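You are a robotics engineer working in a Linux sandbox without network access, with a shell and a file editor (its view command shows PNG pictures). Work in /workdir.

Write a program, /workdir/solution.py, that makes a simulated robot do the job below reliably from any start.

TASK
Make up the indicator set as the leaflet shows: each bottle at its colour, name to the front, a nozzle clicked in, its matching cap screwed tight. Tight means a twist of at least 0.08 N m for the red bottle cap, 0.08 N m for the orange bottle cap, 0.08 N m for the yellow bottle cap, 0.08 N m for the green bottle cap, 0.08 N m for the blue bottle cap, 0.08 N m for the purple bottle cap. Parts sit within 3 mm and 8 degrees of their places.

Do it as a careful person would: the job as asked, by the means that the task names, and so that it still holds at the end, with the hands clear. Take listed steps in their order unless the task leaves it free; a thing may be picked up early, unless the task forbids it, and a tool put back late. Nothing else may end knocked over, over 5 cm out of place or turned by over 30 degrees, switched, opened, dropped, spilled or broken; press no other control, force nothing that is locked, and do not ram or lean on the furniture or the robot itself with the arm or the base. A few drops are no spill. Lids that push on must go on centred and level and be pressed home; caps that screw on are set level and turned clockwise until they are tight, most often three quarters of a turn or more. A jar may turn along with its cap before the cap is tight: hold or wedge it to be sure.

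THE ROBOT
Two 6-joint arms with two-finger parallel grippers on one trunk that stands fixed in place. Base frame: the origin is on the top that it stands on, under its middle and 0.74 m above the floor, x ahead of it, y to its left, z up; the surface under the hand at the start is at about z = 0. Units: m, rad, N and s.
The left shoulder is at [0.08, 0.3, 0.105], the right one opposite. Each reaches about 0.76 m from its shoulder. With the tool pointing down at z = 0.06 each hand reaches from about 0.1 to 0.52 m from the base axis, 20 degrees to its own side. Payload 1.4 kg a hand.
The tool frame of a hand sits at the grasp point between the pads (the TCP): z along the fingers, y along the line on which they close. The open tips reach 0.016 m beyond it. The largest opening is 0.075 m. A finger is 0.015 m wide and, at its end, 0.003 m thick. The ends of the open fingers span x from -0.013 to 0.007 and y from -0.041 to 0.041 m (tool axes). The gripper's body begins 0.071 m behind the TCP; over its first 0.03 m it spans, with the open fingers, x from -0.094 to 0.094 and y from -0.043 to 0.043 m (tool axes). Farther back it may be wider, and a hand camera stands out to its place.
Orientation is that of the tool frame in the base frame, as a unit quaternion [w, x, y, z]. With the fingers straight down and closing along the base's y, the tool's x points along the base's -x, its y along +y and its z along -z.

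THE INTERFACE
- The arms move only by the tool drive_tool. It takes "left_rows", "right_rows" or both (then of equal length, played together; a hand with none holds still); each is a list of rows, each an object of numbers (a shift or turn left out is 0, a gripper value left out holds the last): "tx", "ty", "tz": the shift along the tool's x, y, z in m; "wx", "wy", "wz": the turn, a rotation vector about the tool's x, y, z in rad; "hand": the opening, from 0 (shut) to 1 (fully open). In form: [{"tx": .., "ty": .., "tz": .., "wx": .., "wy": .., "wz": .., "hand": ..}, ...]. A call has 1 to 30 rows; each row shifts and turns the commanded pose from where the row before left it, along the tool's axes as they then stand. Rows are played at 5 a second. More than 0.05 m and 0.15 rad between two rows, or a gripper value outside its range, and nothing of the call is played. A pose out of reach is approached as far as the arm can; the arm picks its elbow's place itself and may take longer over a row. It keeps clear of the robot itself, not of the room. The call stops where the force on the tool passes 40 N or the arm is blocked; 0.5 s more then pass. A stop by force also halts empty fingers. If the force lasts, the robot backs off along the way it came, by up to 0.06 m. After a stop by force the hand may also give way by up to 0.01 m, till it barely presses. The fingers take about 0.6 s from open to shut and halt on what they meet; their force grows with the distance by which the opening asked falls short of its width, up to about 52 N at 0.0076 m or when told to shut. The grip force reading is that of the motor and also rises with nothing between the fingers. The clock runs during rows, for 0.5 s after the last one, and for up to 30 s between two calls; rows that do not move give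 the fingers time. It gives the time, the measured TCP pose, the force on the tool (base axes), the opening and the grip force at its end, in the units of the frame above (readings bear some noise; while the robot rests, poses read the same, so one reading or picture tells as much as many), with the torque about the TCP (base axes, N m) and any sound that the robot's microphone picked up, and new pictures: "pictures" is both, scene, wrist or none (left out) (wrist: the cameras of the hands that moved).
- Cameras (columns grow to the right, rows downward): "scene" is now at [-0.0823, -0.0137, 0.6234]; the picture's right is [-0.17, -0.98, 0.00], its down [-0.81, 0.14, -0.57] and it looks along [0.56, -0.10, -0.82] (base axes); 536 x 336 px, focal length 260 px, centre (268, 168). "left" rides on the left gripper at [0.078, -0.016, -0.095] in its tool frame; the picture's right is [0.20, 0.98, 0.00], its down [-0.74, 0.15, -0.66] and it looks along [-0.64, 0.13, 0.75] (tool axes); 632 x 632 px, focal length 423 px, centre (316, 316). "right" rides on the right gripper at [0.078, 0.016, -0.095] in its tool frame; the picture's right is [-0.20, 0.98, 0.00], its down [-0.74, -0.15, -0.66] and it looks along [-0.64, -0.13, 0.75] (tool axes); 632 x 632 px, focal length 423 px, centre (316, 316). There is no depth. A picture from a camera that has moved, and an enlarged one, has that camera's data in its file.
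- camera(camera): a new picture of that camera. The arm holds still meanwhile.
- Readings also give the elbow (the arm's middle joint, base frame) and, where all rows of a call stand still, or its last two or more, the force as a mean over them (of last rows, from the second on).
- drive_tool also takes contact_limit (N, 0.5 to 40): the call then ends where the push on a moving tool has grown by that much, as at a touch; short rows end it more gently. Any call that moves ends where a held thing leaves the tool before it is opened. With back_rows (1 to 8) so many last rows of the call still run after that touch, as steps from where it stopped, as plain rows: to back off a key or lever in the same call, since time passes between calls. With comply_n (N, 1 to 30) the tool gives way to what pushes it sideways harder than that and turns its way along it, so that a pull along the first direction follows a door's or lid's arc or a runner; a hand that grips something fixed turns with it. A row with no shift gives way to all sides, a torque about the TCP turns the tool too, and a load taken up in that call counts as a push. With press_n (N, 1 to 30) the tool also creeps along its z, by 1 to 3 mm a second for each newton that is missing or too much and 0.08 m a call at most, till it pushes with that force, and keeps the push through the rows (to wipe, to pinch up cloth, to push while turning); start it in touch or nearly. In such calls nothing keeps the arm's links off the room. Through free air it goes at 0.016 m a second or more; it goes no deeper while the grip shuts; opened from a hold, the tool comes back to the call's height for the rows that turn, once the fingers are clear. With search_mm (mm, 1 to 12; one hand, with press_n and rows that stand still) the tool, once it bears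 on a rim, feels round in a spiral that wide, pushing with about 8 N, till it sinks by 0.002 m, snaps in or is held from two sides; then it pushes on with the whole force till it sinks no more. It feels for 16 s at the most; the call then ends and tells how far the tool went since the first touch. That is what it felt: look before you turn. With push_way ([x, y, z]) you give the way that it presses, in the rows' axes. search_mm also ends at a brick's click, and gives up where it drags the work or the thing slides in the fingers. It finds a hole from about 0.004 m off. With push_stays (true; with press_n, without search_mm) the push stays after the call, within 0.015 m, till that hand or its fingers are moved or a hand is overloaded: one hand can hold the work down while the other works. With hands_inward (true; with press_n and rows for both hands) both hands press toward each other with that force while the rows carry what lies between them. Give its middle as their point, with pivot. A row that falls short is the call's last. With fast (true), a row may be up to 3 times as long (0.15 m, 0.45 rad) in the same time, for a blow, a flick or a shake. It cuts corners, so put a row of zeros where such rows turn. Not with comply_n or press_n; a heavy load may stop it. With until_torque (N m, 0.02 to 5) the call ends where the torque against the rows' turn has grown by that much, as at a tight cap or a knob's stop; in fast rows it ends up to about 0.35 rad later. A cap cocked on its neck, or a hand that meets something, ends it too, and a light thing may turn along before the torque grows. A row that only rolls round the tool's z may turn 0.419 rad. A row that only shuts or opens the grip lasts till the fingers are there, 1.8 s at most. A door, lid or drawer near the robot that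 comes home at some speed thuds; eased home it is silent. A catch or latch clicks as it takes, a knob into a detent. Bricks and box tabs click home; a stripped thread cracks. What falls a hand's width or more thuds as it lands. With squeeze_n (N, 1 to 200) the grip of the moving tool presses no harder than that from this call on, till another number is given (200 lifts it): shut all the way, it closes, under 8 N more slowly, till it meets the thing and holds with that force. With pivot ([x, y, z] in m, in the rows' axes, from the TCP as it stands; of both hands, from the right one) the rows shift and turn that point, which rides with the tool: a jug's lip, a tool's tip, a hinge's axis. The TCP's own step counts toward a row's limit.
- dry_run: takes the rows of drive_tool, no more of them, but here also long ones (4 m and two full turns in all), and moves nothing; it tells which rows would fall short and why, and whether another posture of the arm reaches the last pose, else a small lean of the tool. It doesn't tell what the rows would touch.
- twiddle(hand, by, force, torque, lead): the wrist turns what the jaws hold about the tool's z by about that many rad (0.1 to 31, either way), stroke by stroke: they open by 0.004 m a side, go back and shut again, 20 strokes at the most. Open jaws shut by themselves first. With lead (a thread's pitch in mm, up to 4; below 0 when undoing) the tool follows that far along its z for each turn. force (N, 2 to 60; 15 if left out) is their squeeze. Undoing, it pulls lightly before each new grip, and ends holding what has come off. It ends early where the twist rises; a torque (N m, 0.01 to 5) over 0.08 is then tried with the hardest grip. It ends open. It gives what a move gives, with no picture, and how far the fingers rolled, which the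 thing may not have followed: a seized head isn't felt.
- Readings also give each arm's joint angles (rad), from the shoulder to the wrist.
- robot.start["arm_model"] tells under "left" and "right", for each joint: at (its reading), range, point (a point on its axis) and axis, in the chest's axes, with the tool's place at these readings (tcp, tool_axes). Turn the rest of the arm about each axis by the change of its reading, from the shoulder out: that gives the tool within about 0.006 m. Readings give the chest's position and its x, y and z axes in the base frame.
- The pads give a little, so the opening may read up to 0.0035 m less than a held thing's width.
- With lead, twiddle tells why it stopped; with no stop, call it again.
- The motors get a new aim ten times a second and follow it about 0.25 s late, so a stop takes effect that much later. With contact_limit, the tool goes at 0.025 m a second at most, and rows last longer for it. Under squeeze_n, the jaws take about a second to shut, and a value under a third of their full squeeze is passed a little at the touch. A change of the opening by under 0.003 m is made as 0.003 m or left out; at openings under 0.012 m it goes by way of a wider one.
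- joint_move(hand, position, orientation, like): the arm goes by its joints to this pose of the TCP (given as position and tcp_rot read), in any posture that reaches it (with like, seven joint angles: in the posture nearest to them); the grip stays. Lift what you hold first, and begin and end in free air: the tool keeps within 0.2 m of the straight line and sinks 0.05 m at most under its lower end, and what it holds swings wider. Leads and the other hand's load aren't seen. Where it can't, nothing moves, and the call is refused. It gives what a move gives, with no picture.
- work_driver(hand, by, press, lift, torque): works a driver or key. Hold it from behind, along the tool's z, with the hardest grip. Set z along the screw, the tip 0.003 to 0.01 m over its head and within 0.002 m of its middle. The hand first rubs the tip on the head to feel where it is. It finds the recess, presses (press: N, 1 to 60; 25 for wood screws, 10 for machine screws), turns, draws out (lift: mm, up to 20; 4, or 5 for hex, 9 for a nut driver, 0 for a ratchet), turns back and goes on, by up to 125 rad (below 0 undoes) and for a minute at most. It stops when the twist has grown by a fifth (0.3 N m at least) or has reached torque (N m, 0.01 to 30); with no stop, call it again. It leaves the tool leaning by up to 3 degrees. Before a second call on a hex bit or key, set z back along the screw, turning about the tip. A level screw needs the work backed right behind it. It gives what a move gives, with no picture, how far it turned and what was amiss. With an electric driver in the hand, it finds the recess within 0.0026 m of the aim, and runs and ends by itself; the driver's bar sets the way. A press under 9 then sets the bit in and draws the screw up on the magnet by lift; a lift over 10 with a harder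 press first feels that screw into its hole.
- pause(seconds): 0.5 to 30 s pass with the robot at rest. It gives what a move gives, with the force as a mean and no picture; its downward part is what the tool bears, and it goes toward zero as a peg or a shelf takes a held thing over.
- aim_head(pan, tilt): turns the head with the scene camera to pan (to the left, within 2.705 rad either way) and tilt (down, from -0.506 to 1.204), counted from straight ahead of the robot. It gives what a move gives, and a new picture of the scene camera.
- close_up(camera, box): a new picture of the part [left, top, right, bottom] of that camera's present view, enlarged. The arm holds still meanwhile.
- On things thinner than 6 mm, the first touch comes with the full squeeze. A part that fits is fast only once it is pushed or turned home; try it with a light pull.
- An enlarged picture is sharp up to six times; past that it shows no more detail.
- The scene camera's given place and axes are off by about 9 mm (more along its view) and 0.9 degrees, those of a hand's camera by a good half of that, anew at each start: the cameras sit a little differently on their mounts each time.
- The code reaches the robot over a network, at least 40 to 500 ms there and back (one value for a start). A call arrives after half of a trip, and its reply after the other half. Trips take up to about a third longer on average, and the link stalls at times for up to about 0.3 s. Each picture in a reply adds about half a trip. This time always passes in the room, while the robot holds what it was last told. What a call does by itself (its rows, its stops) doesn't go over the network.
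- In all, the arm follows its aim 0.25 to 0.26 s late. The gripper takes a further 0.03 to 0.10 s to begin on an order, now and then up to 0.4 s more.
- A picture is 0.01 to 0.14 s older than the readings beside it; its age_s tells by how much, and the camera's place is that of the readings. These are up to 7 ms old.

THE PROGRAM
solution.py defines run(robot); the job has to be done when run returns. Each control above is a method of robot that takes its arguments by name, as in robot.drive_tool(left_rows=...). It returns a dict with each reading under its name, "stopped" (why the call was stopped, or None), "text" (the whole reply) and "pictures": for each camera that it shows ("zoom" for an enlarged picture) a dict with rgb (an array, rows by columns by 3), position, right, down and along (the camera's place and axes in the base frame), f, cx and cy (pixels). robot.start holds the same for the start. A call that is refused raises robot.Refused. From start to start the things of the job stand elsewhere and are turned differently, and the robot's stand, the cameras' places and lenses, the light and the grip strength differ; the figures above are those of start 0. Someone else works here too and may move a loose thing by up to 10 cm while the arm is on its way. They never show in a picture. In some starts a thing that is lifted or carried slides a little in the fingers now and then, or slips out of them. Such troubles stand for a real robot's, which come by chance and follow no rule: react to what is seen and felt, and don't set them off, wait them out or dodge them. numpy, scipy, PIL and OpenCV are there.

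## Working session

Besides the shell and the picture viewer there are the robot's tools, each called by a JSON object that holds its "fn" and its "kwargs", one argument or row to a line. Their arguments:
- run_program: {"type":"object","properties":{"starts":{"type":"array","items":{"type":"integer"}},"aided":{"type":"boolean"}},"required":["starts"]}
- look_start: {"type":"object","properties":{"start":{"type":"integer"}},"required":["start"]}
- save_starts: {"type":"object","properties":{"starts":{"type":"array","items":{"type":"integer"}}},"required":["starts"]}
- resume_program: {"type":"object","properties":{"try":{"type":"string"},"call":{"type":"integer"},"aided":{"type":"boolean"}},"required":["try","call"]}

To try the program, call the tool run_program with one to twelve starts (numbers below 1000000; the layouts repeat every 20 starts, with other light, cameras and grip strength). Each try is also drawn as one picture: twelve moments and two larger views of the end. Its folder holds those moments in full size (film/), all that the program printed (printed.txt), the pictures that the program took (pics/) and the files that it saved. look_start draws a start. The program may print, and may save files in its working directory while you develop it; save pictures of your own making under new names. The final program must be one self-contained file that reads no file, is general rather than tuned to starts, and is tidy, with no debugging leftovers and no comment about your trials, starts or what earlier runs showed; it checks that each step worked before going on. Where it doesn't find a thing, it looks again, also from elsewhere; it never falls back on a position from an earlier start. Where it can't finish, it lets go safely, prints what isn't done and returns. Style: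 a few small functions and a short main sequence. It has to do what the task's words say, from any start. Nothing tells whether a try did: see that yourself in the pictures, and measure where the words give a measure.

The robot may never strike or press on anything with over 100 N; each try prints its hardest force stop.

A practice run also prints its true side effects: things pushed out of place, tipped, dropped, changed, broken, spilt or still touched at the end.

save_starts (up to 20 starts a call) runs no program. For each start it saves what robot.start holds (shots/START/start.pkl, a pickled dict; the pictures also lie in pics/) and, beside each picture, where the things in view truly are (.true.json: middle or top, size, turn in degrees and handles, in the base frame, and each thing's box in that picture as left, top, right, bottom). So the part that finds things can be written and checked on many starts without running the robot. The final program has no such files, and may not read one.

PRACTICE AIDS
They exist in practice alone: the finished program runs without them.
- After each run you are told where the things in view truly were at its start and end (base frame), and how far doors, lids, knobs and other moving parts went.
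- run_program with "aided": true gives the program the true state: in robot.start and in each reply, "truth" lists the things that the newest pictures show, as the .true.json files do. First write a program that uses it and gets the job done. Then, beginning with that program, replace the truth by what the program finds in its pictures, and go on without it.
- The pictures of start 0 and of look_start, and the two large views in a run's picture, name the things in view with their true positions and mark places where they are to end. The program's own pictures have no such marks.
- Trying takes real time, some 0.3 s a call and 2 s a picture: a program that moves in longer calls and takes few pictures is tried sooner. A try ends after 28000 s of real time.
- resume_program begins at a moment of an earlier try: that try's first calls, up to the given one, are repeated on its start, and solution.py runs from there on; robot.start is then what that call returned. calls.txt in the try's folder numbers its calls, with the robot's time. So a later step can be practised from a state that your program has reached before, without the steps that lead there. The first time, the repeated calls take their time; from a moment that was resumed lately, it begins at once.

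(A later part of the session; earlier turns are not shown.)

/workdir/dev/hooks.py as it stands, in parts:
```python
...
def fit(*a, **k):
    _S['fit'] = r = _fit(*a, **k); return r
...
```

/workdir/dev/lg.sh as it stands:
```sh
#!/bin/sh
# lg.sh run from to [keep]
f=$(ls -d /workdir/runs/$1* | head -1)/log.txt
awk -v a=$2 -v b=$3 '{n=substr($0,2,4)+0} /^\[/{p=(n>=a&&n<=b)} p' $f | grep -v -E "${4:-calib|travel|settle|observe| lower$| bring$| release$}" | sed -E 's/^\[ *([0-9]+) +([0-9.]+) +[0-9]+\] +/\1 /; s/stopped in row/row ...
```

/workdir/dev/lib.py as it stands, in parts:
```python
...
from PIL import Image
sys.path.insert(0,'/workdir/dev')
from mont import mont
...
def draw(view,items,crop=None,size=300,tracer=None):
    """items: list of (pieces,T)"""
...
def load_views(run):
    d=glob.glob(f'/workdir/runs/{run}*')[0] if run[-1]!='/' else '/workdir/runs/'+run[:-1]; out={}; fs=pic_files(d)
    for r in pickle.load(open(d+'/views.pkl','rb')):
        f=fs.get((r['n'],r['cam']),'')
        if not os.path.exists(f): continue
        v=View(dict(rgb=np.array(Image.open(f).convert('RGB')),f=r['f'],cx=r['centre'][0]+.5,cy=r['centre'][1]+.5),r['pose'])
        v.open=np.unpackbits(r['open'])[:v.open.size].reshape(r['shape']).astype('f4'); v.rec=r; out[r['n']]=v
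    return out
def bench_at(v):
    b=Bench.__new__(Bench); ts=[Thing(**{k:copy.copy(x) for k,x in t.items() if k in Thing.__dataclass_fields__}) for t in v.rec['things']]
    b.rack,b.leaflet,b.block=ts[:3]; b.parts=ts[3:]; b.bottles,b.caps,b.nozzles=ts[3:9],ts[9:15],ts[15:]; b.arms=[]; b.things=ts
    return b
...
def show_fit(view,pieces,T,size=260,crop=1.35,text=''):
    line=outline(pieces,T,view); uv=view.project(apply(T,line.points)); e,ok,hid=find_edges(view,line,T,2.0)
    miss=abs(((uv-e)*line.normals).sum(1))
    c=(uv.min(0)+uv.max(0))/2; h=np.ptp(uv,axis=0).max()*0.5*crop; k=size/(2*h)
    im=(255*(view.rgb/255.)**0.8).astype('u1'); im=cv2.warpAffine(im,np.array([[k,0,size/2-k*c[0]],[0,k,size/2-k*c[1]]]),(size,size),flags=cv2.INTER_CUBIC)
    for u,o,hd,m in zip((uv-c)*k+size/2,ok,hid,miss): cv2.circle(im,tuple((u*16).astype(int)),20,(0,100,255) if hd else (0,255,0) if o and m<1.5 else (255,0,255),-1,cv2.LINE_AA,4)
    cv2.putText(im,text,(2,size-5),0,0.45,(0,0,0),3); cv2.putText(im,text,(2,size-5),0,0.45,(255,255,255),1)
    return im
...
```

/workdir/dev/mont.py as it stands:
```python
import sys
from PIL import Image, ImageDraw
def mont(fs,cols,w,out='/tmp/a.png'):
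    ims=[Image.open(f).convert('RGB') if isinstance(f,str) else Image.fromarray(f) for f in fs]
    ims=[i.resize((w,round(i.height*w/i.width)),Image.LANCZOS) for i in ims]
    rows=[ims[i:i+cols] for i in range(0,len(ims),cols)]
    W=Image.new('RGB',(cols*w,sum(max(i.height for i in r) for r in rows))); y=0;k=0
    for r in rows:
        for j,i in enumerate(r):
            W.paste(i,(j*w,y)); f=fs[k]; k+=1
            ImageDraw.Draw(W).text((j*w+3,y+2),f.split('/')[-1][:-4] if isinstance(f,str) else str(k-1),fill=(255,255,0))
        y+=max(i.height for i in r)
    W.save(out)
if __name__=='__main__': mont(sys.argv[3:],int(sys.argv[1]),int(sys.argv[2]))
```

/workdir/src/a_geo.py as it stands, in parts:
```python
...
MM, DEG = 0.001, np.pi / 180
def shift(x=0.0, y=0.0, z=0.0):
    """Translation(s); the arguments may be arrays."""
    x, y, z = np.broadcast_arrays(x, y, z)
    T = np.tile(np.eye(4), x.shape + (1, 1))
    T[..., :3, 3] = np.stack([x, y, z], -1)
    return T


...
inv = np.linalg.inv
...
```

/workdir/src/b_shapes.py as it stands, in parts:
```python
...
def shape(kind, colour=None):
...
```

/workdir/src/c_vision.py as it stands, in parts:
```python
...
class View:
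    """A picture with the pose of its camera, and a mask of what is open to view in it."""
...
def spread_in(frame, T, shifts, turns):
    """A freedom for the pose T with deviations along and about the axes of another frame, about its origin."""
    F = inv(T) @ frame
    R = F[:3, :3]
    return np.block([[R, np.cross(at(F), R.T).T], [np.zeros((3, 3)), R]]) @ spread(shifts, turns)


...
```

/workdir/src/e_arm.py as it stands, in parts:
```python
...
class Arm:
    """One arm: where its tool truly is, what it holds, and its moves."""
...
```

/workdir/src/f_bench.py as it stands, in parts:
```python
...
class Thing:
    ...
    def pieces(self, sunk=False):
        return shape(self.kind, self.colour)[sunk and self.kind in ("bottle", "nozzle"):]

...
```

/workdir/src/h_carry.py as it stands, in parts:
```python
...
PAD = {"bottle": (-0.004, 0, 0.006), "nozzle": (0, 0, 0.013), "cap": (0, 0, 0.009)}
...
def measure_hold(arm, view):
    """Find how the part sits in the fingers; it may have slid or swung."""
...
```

```bash
cd /workdir; ls runs/026_start42 runs/026_start42/film | tr '\n' ' '; for s in 42 59 44 50; do echo == $s; W=170 sh dev/lg.sh 026_start$s 0 2000 | grep -E "FAIL (pick|put_down|feel|take|bring|set_in)|block way|SNAP get|^[0-9]+ (rack_bottle 0|fit_nozzle 0|screw_cap 0)|draw_clear|press_home|END"; grep -E "rack_bottle 0|fit_nozzle 0|screw_cap 0" runs/026_start$s/log.txt; done
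```

```text
runs/026_start42: calls.txt film film.png log.txt pics printed.txt replies.pkl snap_fit_nozzle0.pkl snap_fit_nozzle1.pkl snap_fit_nozzle2.pkl snap_fit_nozzle3.pkl snap_fit_nozzle4.pkl snap_fit_nozzle5.pkl snap_get_ready.pkl snap_rack_bottle0.pkl snap_rack_bottle1.pkl snap_rack_bottle2.pkl snap_rack_bottle3.pkl snap_rack_bottle4.pkl snap_rack_bottle5.pkl snap_screw_cap0.pkl snap_screw_cap1.pkl snap_screw_cap2.pkl snap_screw_cap3.pkl snap_screw_cap4.pkl snap_screw_cap5.pkl solution.py views.pkl  runs/026_start42/film: 00_0s.png 01_51s.png 02_88s.png 03_151s.png 04_237s.png 05_364s.png 06_507s.png 07_699s.png 08_866s.png 09_1066s.png 10_1250s.png 11_1529s.png == 42
41 SNAP get_ready
41 rack_bottle 0
210 fit_nozzle 0
241 block way nozzle (9.6,35.7,0.0 h0 l0.0) (352.4,-30.4,0.0 h173 l0.0)
284 FAIL put_down the nozzle cannot be got down to the table
284 FAIL set_in the nozzle cannot be got down to the table
397 screw_cap 0
791 END
[  41   79.0   119]  rack_bottle 0
[ 210  385.4   568]  fit_nozzle 0
[ 397  753.4  1030]  screw_cap 0
== 59
42 SNAP get_ready
42 rack_bottle 0
211 fit_nozzle 0
211 block way nozzle (9.6,35.7,0.0 h0 l0.0) (305.4,-94.3,0.0 h170 l0.0)
311 FAIL put_down the nozzle cannot be got down to the table
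311 FAIL set_in the nozzle cannot be got down to the table
408 FAIL pick the nozzle lies otherwise than it seemed
408 FAIL set_in the nozzle lies otherwise than it seemed
444 screw_cap 0
817 END
[  42   82.9   125]  rack_bottle 0
[ 211  369.7   532]  fit_nozzle 0
[ 444  814.2  1089]  screw_cap 0
== 44
41 SNAP get_ready
41 rack_bottle 0
227 fit_nozzle 0
295 block way nozzle (0.0,37.0,0.0 h0 l0.0) (424.2,-83.9,0.0 h1 l0.0)
428 screw_cap 0
805 END
[  41   82.8   120]  rack_bottle 0
[ 227  406.6   576]  fit_nozzle 0
[ 428  790.1  1038]  screw_cap 0
== 50
42 SNAP get_ready
42 rack_bottle 0
261 fit_nozzle 0
280 FAIL pick the nozzle is not where it was
280 FAIL set_in the nozzle is not where it was
286 block way nozzle (-0.0,-37.0,0.0 h0 l0.0) (325.5,-55.9,0.0 h164 l0.0)
421 FAIL pick the nozzle is not where it was
421 FAIL set_in the nozzle is not where it was
424 fit_nozzle 0
487 screw_cap 0
608 draw_clear yellow cap
878 END
[  42   87.5   127]  rack_bottle 0
[ 261  539.8   745]  fit_nozzle 0
[ 424  899.4  1212]  fit_nozzle 0
[ 487 1036.5  1450]  screw_cap 0
```

View /workdir/runs/026_start44/film.png

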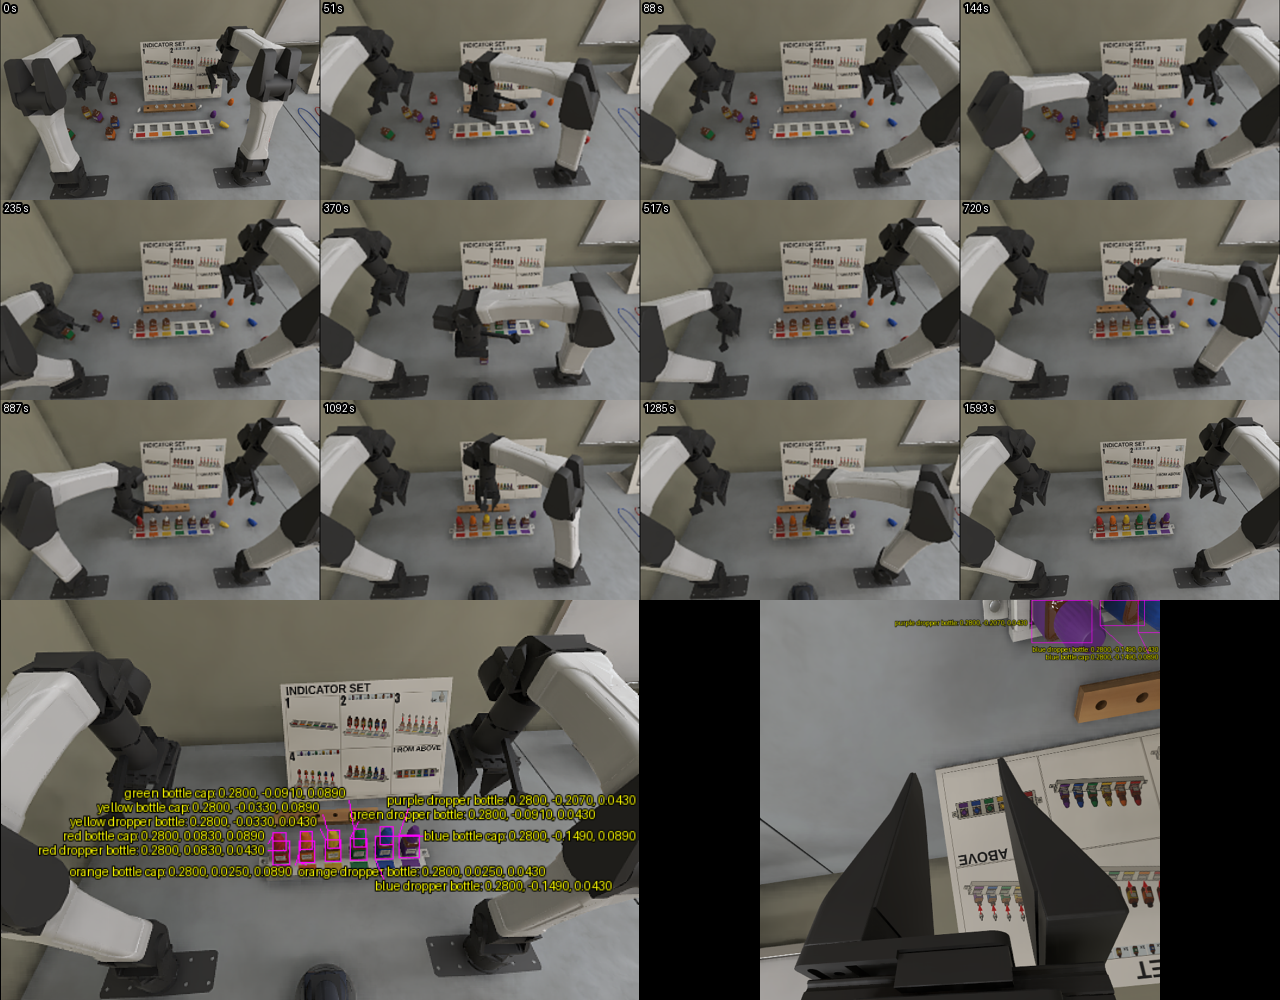

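```bash
cd /workdir && W=230 sh dev/lg.sh 026_start42 240 300 "calib|travel| lower$| bring$| release$"; echo; W=230 sh dev/lg.sh 026_start59 296 322 "calib|travel| lower$| bring$| release$"
```

```text
241 SNAP fit_nozzle1
241 fit_nozzle 2
241 set_in nozzle
241 block way nozzle (9.6,35.7,0.0 h0 l0.0) (352.4,-30.4,0.0 h173 l0.0)
245 settle 1 [0.8 -4.7 0.3 | -0.1 0.0 -0.4] -> [0.8 0.9 -0.5 | -0.0 -0.0 0.0]
246 right {'cl': 4} tool (346.0,-74.2,17.9 h-97 l179.9) w59.4 F [0.6, 0.0, 0.2] g 0.1 stop: row 15 TOUCH {}
250 settle 4 [-0.2 2.1 -3.9 | 0.0 -0.1 0.0] -> [0.3 0.4 0.9 | 0.1 0.1 0.2]
251 right {'squeeze_n': 15} tool (347.4,-75.4,21.8 h-97 l179.8) w39.7 F [0.4, 0.3, 0.1] g 15.9 
252 right {'cl': 10} tool (357.8,-43.9,21.3 h-98 l179.8) w39.7 F [-1.8, -1.3, -0.5] g 16.7 
255 observe cpu 1.7 block 1.2; nozzle 0.9; nozzle 0.7; nozzle 0.4 LOST []
255 plan nozzle (333.9,-180.0,7.5 h146 l90.0) [0. 0. 0. 0.] right cost 7.53 (323.3,-172.8,20.5 h146 l180.0) spot (167.8,-223.4,7.5 h120 l90.0) cpu 2.2
255 pick nozzle
258 observe cpu 1.9 nozzle 0.0; nozzle 0.9 LOST []
258 settle 0 [-1.0 1.1 1.5 | -0.1 0.1 -0.5] -> [-1.0 1.1 1.5 | -0.1 0.1 -0.5]
259 right {'cl': 4} tool (322.0,-172.8,18.1 h146 l179.9) w31.6 F [-0.6, 0.5, 0.2] g 0.1 stop: row 16 TOUCH {}
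260 settle 1 [-1.5 -0.4 -1.0 | -0.0 -0.1 -0.4] -> [-0.5 -0.6 -0.7 | 0.0 -0.2 0.0]
261 right {'squeeze_n': 35} tool (323.1,-173.2,16.3 h147 l179.8) w13.8 F [0.0, -0.1, -0.8] g 32.8 
262 put_down
265 hold [ 0.  -0.   0.4 -0.   0.3 -0. ] foot [-0.1 0.1 -0.5 | 0.3 0.1 0.0] score 0.82 shown 0.41
265 observe cpu 1.6  LOST []
266 settle 1 [-3.9 0.0 0.0 | 0.5 0.8 0.7] -> [-0.1 -0.4 -0.8 | 0.0 -0.2 -0.3]
267 right {'cl': 5} tool (164.0,-212.6,26.9 h120 l179.5) w13.8 F [-0.1, 0.0, 0.6] g 32.5 
267 settle 0 [2.5 -0.1 2.2 | 0.1 -0.3 -0.3] -> [2.5 -0.1 2.2 | 0.1 -0.3 -0.3]
268 right {'cl': 5} tool (162.6,-212.8,18.0 h120 l179.7) w13.8 F [0.8, 0.0, 0.5] g 32.6 stop: row 6 TOUCH {}
270 plan nozzle (168.9,-223.7,7.5 h120 l90.0) [0. 0. 0. 0.] right cost 5.24 (159.3,-207.0,18.8 h-60 l150.0) spot (280.0,-330.0,2.0 h-30 l15.0) cpu 2.2
270 pick nozzle
273 observe cpu 1.2 yellow cap 3.6; nozzle 1.7 LOST []
273 settle 0 [-0.3 0.1 -0.2 | 0.5 -0.3 -0.2] -> [-0.3 0.1 -0.2 | 0.5 -0.3 -0.2]
274 right {'cl': 4} tool (160.4,-209.1,20.2 h-60 l149.5) w29.7 F [-0.7, -0.2, 0.2] g 0.1 stop: row 14 TOUCH {}
276 settle 2 [-0.5 -1.5 -1.0 | -0.5 -0.2 0.1] -> [0.3 -0.0 -0.2 | 0.2 0.0 0.1]
277 right {'squeeze_n': 35} tool (161.5,-207.0,17.2 h-60 l150.2) w13.5 F [0.9, 1.0, -0.1] g 34.6 
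278 put_down
281 hold [-5.8 -0.   0.2 -0.  24.   0. ] foot [-4.2 2.4 4.0 | 12.1 20.8 0.2] score 0.71 shown 0.41
281 observe cpu 1.1 orange cap 4.0; green cap 4.6; purple cap 2.3 LOST []
283 settle 2 [0.5 1.5 0.0 | 12.6 20.9 0.0] -> [0.1 -0.3 0.2 | 0.4 0.1 -0.4]
284 right {'cl': 5} tool (276.0,-326.2,58.3 h150 l110.7) w13.5 F [0.0, -0.4, -0.3] g 34.9 stop: row 8 TOUCH {}
284 FAIL put_down the nozzle cannot be got down to the table
284 FAIL set_in the nozzle cannot be got down to the table
284 FAIL fit_nozzle the nozzle cannot be got down to the table
284 recover
285 put_down
287 hold [-0.4 -0.  -0.6 -0.   0.2  0. ] foot [0.4 -0.0 0.6 | 0.0 0.2 -0.0] score 0.88 shown 0.41
287 observe cpu 1.3 purple cap 2.7 LOST []
287 settle 0 [-0.5 -0.1 0.0 | -0.4 -0.0 0.2] -> [-0.5 -0.1 0.0 | -0.4 -0.0 0.2]
288 right {'cl': 5} tool (279.2,-330.3,28.2 h-180 l174.3) w13.5 F [-0.6, 0.8, 1.1] g 34.6 
288 settle 0 [1.4 -0.3 2.7 | 0.0 -0.0 0.0] -> [1.4 -0.3 2.7 | 0.0 -0.0 0.0]
289 right {'cl': 5} tool (277.9,-330.1,24.4 h-180 l174.3) w13.5 F [-0.7, -0.5, 0.9] g 34.5 stop: row 5 TOUCH {}
291 fit_nozzle 3
291 set_in nozzle
291 plan nozzle (366.4,23.0,8.0 h173 l0.0) [0. 0. 0. 0.] right cost 1.72 (364.7,21.6,33.6 h-142 l170.0) spot None cpu 0.1
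291 pick nozzle
294 observe cpu 1.7 block 2.8; nozzle 1.0; nozzle 1.0; nozzle 1.3 LOST []
295 settle 1 [-0.0 1.0 7.7 | 0.4 -0.5 0.7] -> [-0.0 0.5 0.5 | -0.1 -0.2 0.2]
296 right {'cl': 8} tool (365.7,22.4,34.1 h-142 l170.3) w29.7 F [0.7, 0.8, 1.1] g 0.1 
296 settle 0 [-0.1 0.1 0.5 | -0.3 0.1 0.1] -> [-0.1 0.1 0.5 | -0.3 0.1 0.1]
297 right {'squeeze_n': 35} tool (366.0,22.4,34.2 h-142 l170.0) w13.8 F [-0.3, 0.0, 0.1] g 31.6 
300 hold [ 0.2 -0.2 -0.3 -0.1 -0.2  0. ] foot [-0.1 -0.2 0.3 | 0.1 -0.1 0.0] score 0.94 shown 0.47
300 feel_in 4
300 settle 0 [0.0 1.5 0.0 | -0.1 0.2 0.7] -> [0.0 1.5 0.0 | -0.1 0.2 0.7]

296 SNAP fit_nozzle1
296 fit_nozzle 2
296 set_in nozzle
296 plan nozzle (333.6,116.8,7.5 h-32 l90.0) [0. 0. 0. 0.] left cost 8.44 (340.7,112.4,19.7 h148 l160.0) spot (174.5,210.0,7.5 h0 l90.0) cpu 2.0
296 pick nozzle
299 observe cpu 1.5 block 0.0; nozzle 0.6 LOST []
299 settle 0 [-0.9 1.1 -0.6 | 0.3 0.0 1.1] -> [-0.9 1.1 -0.6 | 0.3 0.0 1.1]
300 left {'cl': 4} tool (341.8,112.2,18.1 h147 l159.2) w29.7 F [0.3, -0.5, 0.6] g 0.0 stop: row 16 TOUCH {}
301 settle 1 [1.5 0.2 -0.9 | -0.3 -0.7 0.5] -> [0.6 0.2 -0.7 | -0.2 -0.4 0.2]
302 left {'squeeze_n': 35} tool (340.8,112.1,17.6 h147 l159.9) w13.8 F [-0.5, -0.2, 0.8] g 32.5 
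303 put_down
306 hold [-3.1  0.   3.4 -0.  18.4 -0. ] foot [1.4 0.0 1.1 | -0.2 18.4 -0.2] score 0.83 shown 0.43
306 observe cpu 1.4  LOST []
308 settle 2 [2.0 -2.6 0.0 | -0.7 18.2 0.5] -> [0.9 -0.6 1.4 | 0.2 0.5 -0.0]
309 left {'cl': 5} tool (178.3,211.3,40.6 h180 l141.7) w13.8 F [0.2, 0.0, 0.1] g 32.8 
310 settle 1 [-0.4 1.3 14.3 | 0.3 0.1 0.1] -> [-0.4 1.4 14.3 | 0.3 0.1 0.1]
311 left {'cl': 5} tool (178.3,211.4,40.5 h180 l141.7) w13.8 F [0.0, 0.8, 0.5] g 32.7 
311 FAIL put_down the nozzle cannot be got down to the table
311 FAIL set_in the nozzle cannot be got down to the table
311 FAIL fit_nozzle the nozzle cannot be got down to the table
311 recover
312 put_down
315 hold [ 0.  -0.   0.  -0.  -0.3 -0. ] foot [-0.0 -0.1 -0.1 | -0.2 -0.1 0.0] score 0.83 shown 0.43
315 observe cpu 1.4  LOST []
315 settle 0 [1.7 -1.9 0.0 | -0.7 -0.8 -0.3] -> [1.7 -1.9 0.0 | -0.7 -0.8 -0.3]
316 left {'cl': 5} tool (242.7,192.5,26.5 h120 l142.3) w13.8 F [-0.9, 0.5, -0.9] g 33.0 
317 settle 1 [-1.7 2.7 0.1 | 0.2 0.7 -0.1] -> [-0.4 2.0 -0.6 | 0.1 0.4 0.6]
318 left {'cl': 5} tool (245.1,190.1,17.8 h120 l141.8) w13.8 F [-0.2, 0.0, 0.4] g 32.6 stop: row 5 TOUCH {}
320 fit_nozzle 3
320 set_in nozzle
320 plan nozzle (312.1,-82.0,8.0 h169 l0.0) [0. 0. 0. 0.] right cost 0.92 (312.1,-82.0,33.8 h-146 l180.0) spot None cpu 0.1
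320 pick nozzle
```

```bash
cd /workdir && cat > dev/hv.py <<'E'
"hv.py RUN:n ... : enlarged views of the held part with its measured hold"
import sys; sys.path.insert(0,'/workdir/dev')
from lib import *
ims=[]; cache={}
for a in sys.argv[1:]:
    run,n=a.split(':'); V=cache.setdefault(run,None) or load_views(run+'/'); cache[run]=V; v=V[int(n)]; b=bench_at(v)
    if v.rec['load']:
        t=b.things[v.rec['load']]; arm=Arm(None,v.rec['cam']); arm.correction=np.eye(4); arm.correction=v.rec['tool']@inv(arm.tool); arm.load=t; arm.hold=inv(arm.tool)@t.pose
        ims.append(show_fit(v,shape('nozzle','shaded') if t.kind=='nozzle' else t.pieces(),t.pose,320,2.2,a+' before')); measure_hold(arm,v)
        ims.append(show_fit(v,shape('nozzle','shaded') if t.kind=='nozzle' else t.pieces(),t.pose,320,2.2,'after'))
    else:
        im=np.ascontiguousarray(draw(v,[(t.pieces(),t.pose) for t in b.things if t.pose is not None and t is not b.leaflet])); cv2.putText(im,a[-9:],(5,620),0,1.1,(255,255,0),2); ims.append(im)
mont(ims,4,320)
E
python3 dev/hv.py 026_start42:281 026_start59:306 026_start42:273 026_start59:299 026_start59:408 026_start50:280 026_start50:421 026_start59:315;  W=230 sh dev/lg.sh 026_start59 385 412 "calib|travel| lower$| bring$| release$"; W=200 sh dev/lg.sh 026_start50 261 285 "calib|travel| lower$| bring$| release$";  W=200 sh dev/lg.sh 026_start50 400 424 "calib|travel| lower$| bring$| release$"
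```

```text
386 hold [-0.1  0.1 -0.6  0.  -0.2 -0.1] foot [0.0 0.1 0.6 | 0.2 -0.1 0.1] score 0.94 shown 0.41
386 observe cpu 1.4  LOST []
386 settle 0 [1.1 1.5 0.0 | 0.3 -0.4 -0.5] -> [1.1 1.5 0.0 | 0.3 -0.4 -0.5]
387 left {'cl': 5} tool (187.1,268.9,23.5 h-120 l179.8) w13.8 F [0.9, -0.1, 0.6] g 33.6 
387 settle 0 [-1.9 0.8 0.2 | 0.1 0.0 0.5] -> [-1.9 0.8 0.2 | 0.1 0.0 0.5]
388 left {'cl': 5} tool (187.6,268.7,17.6 h-120 l179.7) w13.8 F [-0.6, -0.7, 0.0] g 33.9 stop: row 4 TOUCH {}
390 plan nozzle (181.0,257.2,7.5 h60 l90.0) [0. 0. 0. 0.] left cost 5.22 (190.7,274.0,18.8 h-120 l150.0) spot (220.0,360.0,2.0 h60 l15.0) cpu 2.1
390 pick nozzle
392 observe cpu 1.7 nozzle 1.7 LOST []
393 settle 1 [4.1 -0.3 1.4 | 0.6 -0.6 -4.6] -> [2.2 0.8 1.3 | -0.3 0.3 -0.9]
394 left {'cl': 4} tool (187.5,272.6,20.1 h-116 l150.0) w29.7 F [0.5, 1.7, 0.0] g 0.0 stop: row 15 TOUCH {}
396 settle 2 [-0.9 -0.4 -0.9 | 0.1 0.2 -0.1] -> [-0.7 -0.4 -0.5 | -0.1 0.1 0.1]
397 left {'squeeze_n': 35} tool (187.9,272.7,17.1 h-116 l149.7) w13.5 F [-0.2, -0.9, -0.4] g 32.8 
398 put_down
401 hold [-0.7 -0.1  0.1  0.   0.6 -0. ] foot [0.3 0.2 0.3 | -0.5 0.3 0.0] score 0.89 shown 0.39
401 observe cpu 1.5  LOST []
401 settle 0 [-0.4 1.7 0.0 | -0.7 0.5 -0.2] -> [-0.4 1.7 0.0 | -0.7 0.5 -0.2]
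402 left {'cl': 5} tool (217.6,355.8,32.7 h-120 l134.4) w13.5 F [0.6, -0.1, -0.5] g 32.3 
402 settle 0 [0.1 0.0 2.5 | -0.0 -0.2 0.0] -> [0.1 0.0 2.5 | -0.0 -0.2 0.0]
403 left {'cl': 5} tool (217.9,355.4,22.8 h-120 l134.0) w13.5 F [0.2, 0.9, 1.3] g 32.7 stop: row 6 TOUCH {}
405 plan nozzle (220.6,359.8,0.0 h60 l0.0) [0. 0. 0. 0.] left cost 0.95 (219.0,358.2,25.6 h-135 l170.0) spot None cpu 0.1
405 pick nozzle
408 observe cpu 2.2 nozzle 15.2 LOST []
408 FAIL pick the nozzle lies otherwise than it seemed
408 FAIL set_in the nozzle lies otherwise than it seemed
408 FAIL fit_nozzle the nozzle lies otherwise than it seemed
408 recover
409 check_bottles
411 rise yellow bottle 0.1 [0.1 0.0 0.1 | -0.4 -0.2 -0.5] score 0.98 shown 1.00
411 fit_nozzle 2
411 set_in nozzle
411 plan nozzle (214.0,348.3,7.5 h-121 l90.0) [0. 0. 0. 0.] left cost 6.26 (203.6,331.0,18.1 h-121 l145.0) spot (160.0,180.0,2.0 h-120 l15.0) cpu 2.1
411 pick nozzle
261 rise red bottle 0.2 [0.1 -0.1 0.2 | 0.1 0.1 0.1] score 0.98 shown 1.00
261 rise orange bottle 0.2 [0.1 0.1 0.2 | -0.5 0.7 -0.2] score 0.81 shown 1.00
261 rise yellow bottle 0.1 [-0.0 -0.2 0.1 | 0.2 0.2 -0.1] score 0.94 shown 1.00
261 rise green bottle 0.7 [0.1 -0.1 0.7 | -0.3 -0.1 -0.5] score 0.83 shown 1.00
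261 rise blue bottle 0.6 [0.1 -0.1 0.6 | -0.3 -0.1 -0.4] score 1.00 shown 1.00
261 rise purple bottle 0.8 [0.1 -0.0 0.8 | -0.2 -0.0 -0.1] score 0.93 shown 1.00
261 fit_nozzle 0
261 set_in nozzle
261 plan nozzle (331.8,-263.1,7.5 h9 l90.0) [0. 0. 0. 0.] right cost 7.43 (344.4,-261.0,20.5 h-171 l180.0) spot (130.0,-45.5,7.5 h90 l90.0) cpu 2.0
261 pick nozzle
263 observe cpu 1.7 green cap 2.7; nozzle 1.2 LOST []
264 settle 1 [1.4 -5.5 3.1 | -0.5 -0.6 -1.0] -> [-0.2 -1.0 -0.4 | -0.2 0.2 -0.1]
265 right {'cl': 4} tool (344.4,-259.2,17.6 h-171 l179.5) w30.4 F [0.4, 0.6, -0.3] g 0.1 stop: row 15 TOUCH {}
265 settle 0 [0.5 0.6 -1.0 | -0.1 0.5 0.0] -> [0.5 0.6 -1.0 | -0.1 0.5 0.0]
266 right {'squeeze_n': 35} tool (344.4,-257.6,15.7 h-170 l179.8) w13.9 F [0.3, -0.3, 0.5] g 32.0 
267 put_down
270 hold [-0.6  0.  -0.2  0.   1.2  0. ] foot [-0.0 0.4 0.5 | -1.2 0.0 -0.0] score 1.00 shown 0.41
270 observe cpu 1.5  LOST []
271 settle 1 [1.9 -2.7 0.0 | -1.2 -0.5 -0.1] -> [1.5 -0.2 -1.1 | -0.6 -0.3 -0.1]
272 right {'cl': 5} tool (128.9,-31.8,26.0 h-90 l178.6) w13.9 F [-0.3, 0.8, -0.2] g 30.1 
272 settle 0 [-1.1 0.7 2.5 | 0.2 0.2 0.2] -> [-1.1 0.7 2.5 | 0.2 0.2 0.2]
273 right {'cl': 5} tool (129.0,-31.7,18.2 h-90 l178.6) w13.9 F [0.4, 0.5, 0.8] g 30.8 stop: row 5 TOUCH {}
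275 plan nozzle (129.0,-44.6,7.5 h90 l90.0) [0. 0. 0. 0.] left cost 4.94 (129.0,-23.5,17.5 h90 l140.0) spot (160.0,210.0,2.0 h-120 l15.0) cpu 1.9
275 pick nozzle
280 observe cpu 1.9 yellow cap 3.5 LOST ['nozzle']
280 FAIL pick the nozzle is not where it was
280 FAIL set_in the nozzle is not where it was
280 FAIL fit_nozzle the nozzle is not where it was
280 recover
281 fit_nozzle 1
283 observe cpu 2.6 yellow cap 3.0; nozzle 11.2; nozzle 2.3 LOST []
401 observe cpu 1.4 nozzle 1.4 LOST []
402 settle 1 [2.5 3.3 1.7 | 0.4 -0.2 1.4] -> [-0.3 0.4 -1.4 | -0.1 0.4 0.9]
403 right {'cl': 4} tool (119.8,20.0,17.8 h-84 l139.6) w29.7 F [-0.3, 0.3, 0.3] g 0.1 stop: row 14 TOUCH {}
405 settle 2 [-0.7 2.8 -1.0 | 0.4 0.0 0.5] -> [-0.1 -0.4 -0.4 | -0.3 -0.1 -0.0]
406 right {'squeeze_n': 35} tool (119.9,15.5,16.9 h-84 l140.5) w13.9 F [-0.6, -0.3, -0.7] g 32.0 
407 put_down
411 hold [-4.6  0.1  2.3 -0.  12.  -0. ] foot [2.2 1.3 -3.3 | 6.0 -10.4 -0.2] score 0.89 shown 0.38
411 observe cpu 1.2 green cap 0.6 LOST []
413 settle 2 [-3.8 0.8 0.0 | 6.8 -9.8 -0.0] -> [0.9 -0.6 1.0 | 0.1 -0.4 -0.3]
414 right {'cl': 5} tool (340.8,-420.3,43.3 h30 l156.8) w13.7 F [0.0, 0.4, 0.6] g 31.4 
415 settle 1 [0.7 -0.4 4.9 | -0.2 -0.2 0.1] -> [0.0 -0.2 0.1 | -0.2 -0.1 -0.0]
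416 right {'cl': 5} tool (339.5,-418.6,33.1 h30 l156.9) w13.7 F [-1.0, 0.1, -0.2] g 31.6 stop: row 5 TOUCH {}
418 plan nozzle (339.3,-418.5,0.0 h30 l0.0) [0. 0. 0. 0.] right cost 0.66 (337.3,-417.4,25.6 h150 l170.0) spot None cpu 0.1
418 pick nozzle
421 observe cpu 2.3 green cap 0.9 LOST ['nozzle']
421 FAIL pick the nozzle is not where it was
421 FAIL set_in the nozzle is not where it was
421 FAIL fit_nozzle the nozzle is not where it was
421 recover
422 check_bottles
424 rise red bottle 0.1 [0.1 -0.1 0.1 | 0.0 0.1 0.2] score 1.00 shown 1.00
424 rise purple bottle 0.9 [0.1 -0.1 0.9 | -0.3 -0.1 0.1] score 0.88 shown 1.00
424 fit_nozzle 0
```

View /tmp/a.png

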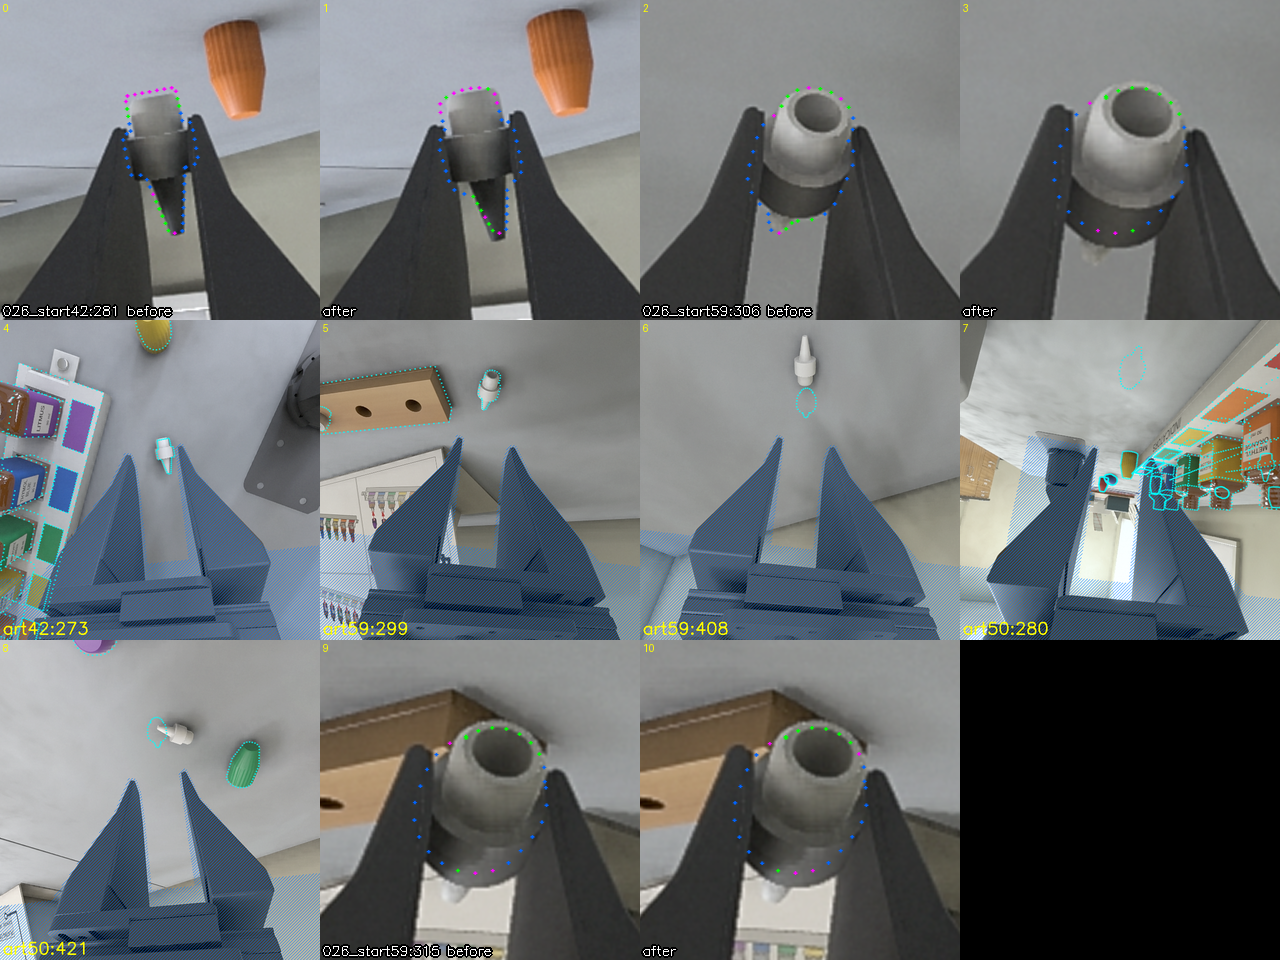

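```bash
cd /workdir && for r in runs/02[3-6]_*; do echo == $r; grep -E "plan nozzle|FAIL pick|hold " $r/log.txt | awk '/plan nozzle/{ if (st) print "   next:", $0; st=0; if ($0 ~ /spot \(.*l(15|0)\.0\)/) {st=1; print} next} st{print}' | sed -E 's/^\[ *([0-9]+) +[0-9.]+ +[0-9]+\] +/\1 /; s/\[ *[0-9. -]*\] (left|right) cost/\1/; s/cpu.*//; s/foot.*\]//' | cut -c1-150; done | grep -v next | head -90
```

```text
== runs/023_start24
352 plan nozzle (218.4,283.9,7.5 h-53 l90.0) left 5.64 (230.6,267.7,18.1 h127 l145.0) spot (130.0,-60.0,2.0 h-90 l15.0) 
365 hold [ 0.7  0.4  0.   0.1 -0.3 -0.1]  score 0.84 shown 0.50
== runs/023_start27
358 plan nozzle (182.7,167.3,7.5 h60 l90.0) left 5.34 (192.3,184.0,18.8 h-120 l150.0) spot (160.0,-30.0,2.0 h-60 l15.0) 
375 hold [-0.1 -0.  -0.1 -0.  -0.1  0. ]  score 0.41 shown 0.54
== runs/024_start27
== runs/025_start22
== runs/025_start30
216 plan nozzle (339.1,131.5,7.5 h145 l90.0) left 4.78 (321.9,143.8,17.5 h145 l140.0) spot (250.0,300.0,2.0 h60 l15.0) 
230 hold [-0.2 -0.   0.3 -0.   0.5 -0. ]  score 0.92 shown 0.46
291 plan nozzle (227.6,-347.1,7.5 h-120 l90.0) right 5.27 (218.0,-363.8,18.8 h60 l150.0) spot (340.0,-390.0,2.0 h0 l15.0) 
296 FAIL pick the fingers have met something on their way to the nozzle
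368 plan nozzle (228.2,-345.7,7.5 h-121 l90.0) right 5.70 (217.8,-363.1,18.1 h-121 l145.0) spot (190.0,-420.0,2.0 h30 l15.0) 
378 hold [0.  0.  0.8 0.  0.7 0. ]  score 1.00 shown 0.42
431 plan nozzle (354.3,-388.4,7.5 h180 l90.0) right 5.17 (333.2,-388.4,17.5 h180 l140.0) spot (340.0,-330.0,2.0 h-90 l15.0) 
433 FAIL pick the nozzle is not where it was
438 plan nozzle (354.9,-389.5,7.5 h180 l90.0) right 6.37 (333.7,-389.4,17.5 h180 l140.0) spot (340.0,-330.0,2.0 h-90 l15.0) 
440 FAIL pick the nozzle is not where it was
776 plan nozzle (321.5,-482.3,7.5 h175 l90.0) right 5.07 (300.5,-480.5,17.5 h175 l140.0) spot (190.0,-450.0,2.0 h-120 l15.0) 
779 FAIL pick the nozzle is not where it was
784 plan nozzle (321.9,-481.3,7.5 h176 l90.0) right 6.46 (300.8,-479.8,17.5 h176 l140.0) spot (190.0,-450.0,2.0 h-120 l15.0) 
796 hold [-3.4  0.2  1.9  0.   5.9  0. ]  score 0.75 shown 0.33
== runs/025_start36
== runs/025_start39
== runs/026_start42
270 plan nozzle (168.9,-223.7,7.5 h120 l90.0) right 5.24 (159.3,-207.0,18.8 h-60 l150.0) spot (280.0,-330.0,2.0 h-30 l15.0) 
281 hold [-5.8 -0.   0.2 -0.  24.   0. ]  score 0.71 shown 0.41
287 hold [-0.4 -0.  -0.6 -0.   0.2  0. ]  score 0.88 shown 0.41
366 plan nozzle (167.4,-223.9,7.5 h120 l90.0) right 5.29 (157.7,-207.2,18.8 h-60 l150.0) spot (280.0,-330.0,2.0 h-30 l15.0) 
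375 hold [-0.5  0.1  0.2  0.1 -0.2 -0.1]  score 0.90 shown 0.43
== runs/026_start44
260 plan nozzle (228.0,252.6,7.5 h-120 l90.0) left 4.99 (218.3,235.8,18.8 h60 l150.0) spot (280.0,270.0,2.0 h30 l15.0) 
271 hold [-1.  -0.1  0.  -0.   1.3  0. ]  score 0.85 shown 0.55
331 plan nozzle (262.1,-382.0,7.5 h-150 l90.0) right 4.83 (245.4,-391.7,18.8 h30 l150.0) spot (250.0,-390.0,2.0 h-60 l15.0) 
343 hold [-0.4  0.  -0.4  0.  -0.1 -0. ]  score 0.82 shown 0.45
== runs/026_start50
275 plan nozzle (129.0,-44.6,7.5 h90 l90.0) left 4.94 (129.0,-23.5,17.5 h90 l140.0) spot (160.0,210.0,2.0 h-120 l15.0) 
280 FAIL pick the nozzle is not where it was
301 plan nozzle (388.1,73.9,7.5 h146 l90.0) left 5.33 (370.6,85.8,17.5 h146 l140.0) spot (190.0,210.0,2.0 h-90 l15.0) 
314 hold [-0.1 -0.   0.8  0.   0.8  0. ]  score 1.00 shown 0.33
398 plan nozzle (118.6,42.0,7.5 h-82 l90.0) right 5.43 (121.5,21.1,17.5 h-82 l140.0) spot (340.0,-420.0,2.0 h30 l15.0) 
411 hold [-4.6  0.1  2.3 -0.  12.  -0. ]  score 0.89 shown 0.38
455 plan nozzle (366.3,-403.4,7.5 h-154 l90.0) right 5.54 (347.2,-412.6,17.5 h-154 l140.0) spot (340.0,-300.0,2.0 h90 l15.0) 
466 hold [ 0. -0.  0. -0.  0. -0.]  score 0.56 shown 0.38
== runs/026_start59
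237 plan nozzle (92.2,-105.3,7.5 h60 l90.0) left 4.98 (102.8,-87.0,17.5 h60 l140.0) spot (190.0,210.0,2.0 h-90 l15.0) 
252 hold [-5.5  0.1 10.3 -0.  -6.  -0. ]  score 0.67 shown 0.48
390 plan nozzle (181.0,257.2,7.5 h60 l90.0) left 5.22 (190.7,274.0,18.8 h-120 l150.0) spot (220.0,360.0,2.0 h60 l15.0) 
401 hold [-0.7 -0.1  0.1  0.   0.6 -0. ]  score 0.89 shown 0.39
411 plan nozzle (214.0,348.3,7.5 h-121 l90.0) left 6.26 (203.6,331.0,18.1 h-121 l145.0) spot (160.0,180.0,2.0 h-120 l15.0) 
422 hold [-0.7 -0.  -1.2 -0.   0.1 -0.1]  score 1.00 shown 0.37
```

```bash
cd /workdir && cat > /tmp/t3.py <<'E'
import sys; sys.path.insert(0,'/workdir/dev')
from lib import *
out=[]
for run in sorted(glob.glob('/workdir/runs/02[3-6]_*')):
    V=load_views(run.split('/')[-1]+'/')
    for n,v in V.items():
        if v.rec['load']:
            b=bench_at(v); t=b.things[v.rec['load']]
            if t.kind=='nozzle': out.append(dict(name=run[-11:]+':%d'%n,rgb=v.rgb.astype('u1'),open=v.open>0.5,pose=v.pose,f=v.f,centre=v.centre,tool=v.rec['tool'],T=t.pose))
    del V
pickle.dump(out,open('/tmp/held.pkl','wb')); print(len(out))
E
python3 /tmp/t3.py; cat > /tmp/t4.py <<'E'
import sys; sys.path.insert(0,'/workdir/dev')
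from lib import *
H=pickle.load(open('/tmp/held.pkl','rb')); ims=[]
for h in H:
    v=View(dict(rgb=h['rgb'],f=h['f'],cx=h['centre'][0]+.5,cy=h['centre'][1]+.5),h['pose']); v.open=h['open'].astype('f4')
    hold=inv(h['tool'])@h['T']; ang=np.arctan2(hold[0,2],-hold[2,2])/DEG
    if abs(ang)>25:
        pads=h['tool']@shift(*PAD['nozzle']); p=shape('nozzle','shaded')
        f=fit(p,h['T'],[v],spread_in(pads,h['T'],[1.5,0.5,2.5],[1,4,1]),3*MM)
        ims.append(show_fit(v,p,f.pose,200,1.5,'%s %.0f %.2f'%(h['name'][-6:],ang,f.score)))
print(len(ims)); mont(ims[:48],8,160)
E
python3 /tmp/t4.py
```

```text
101
38
```

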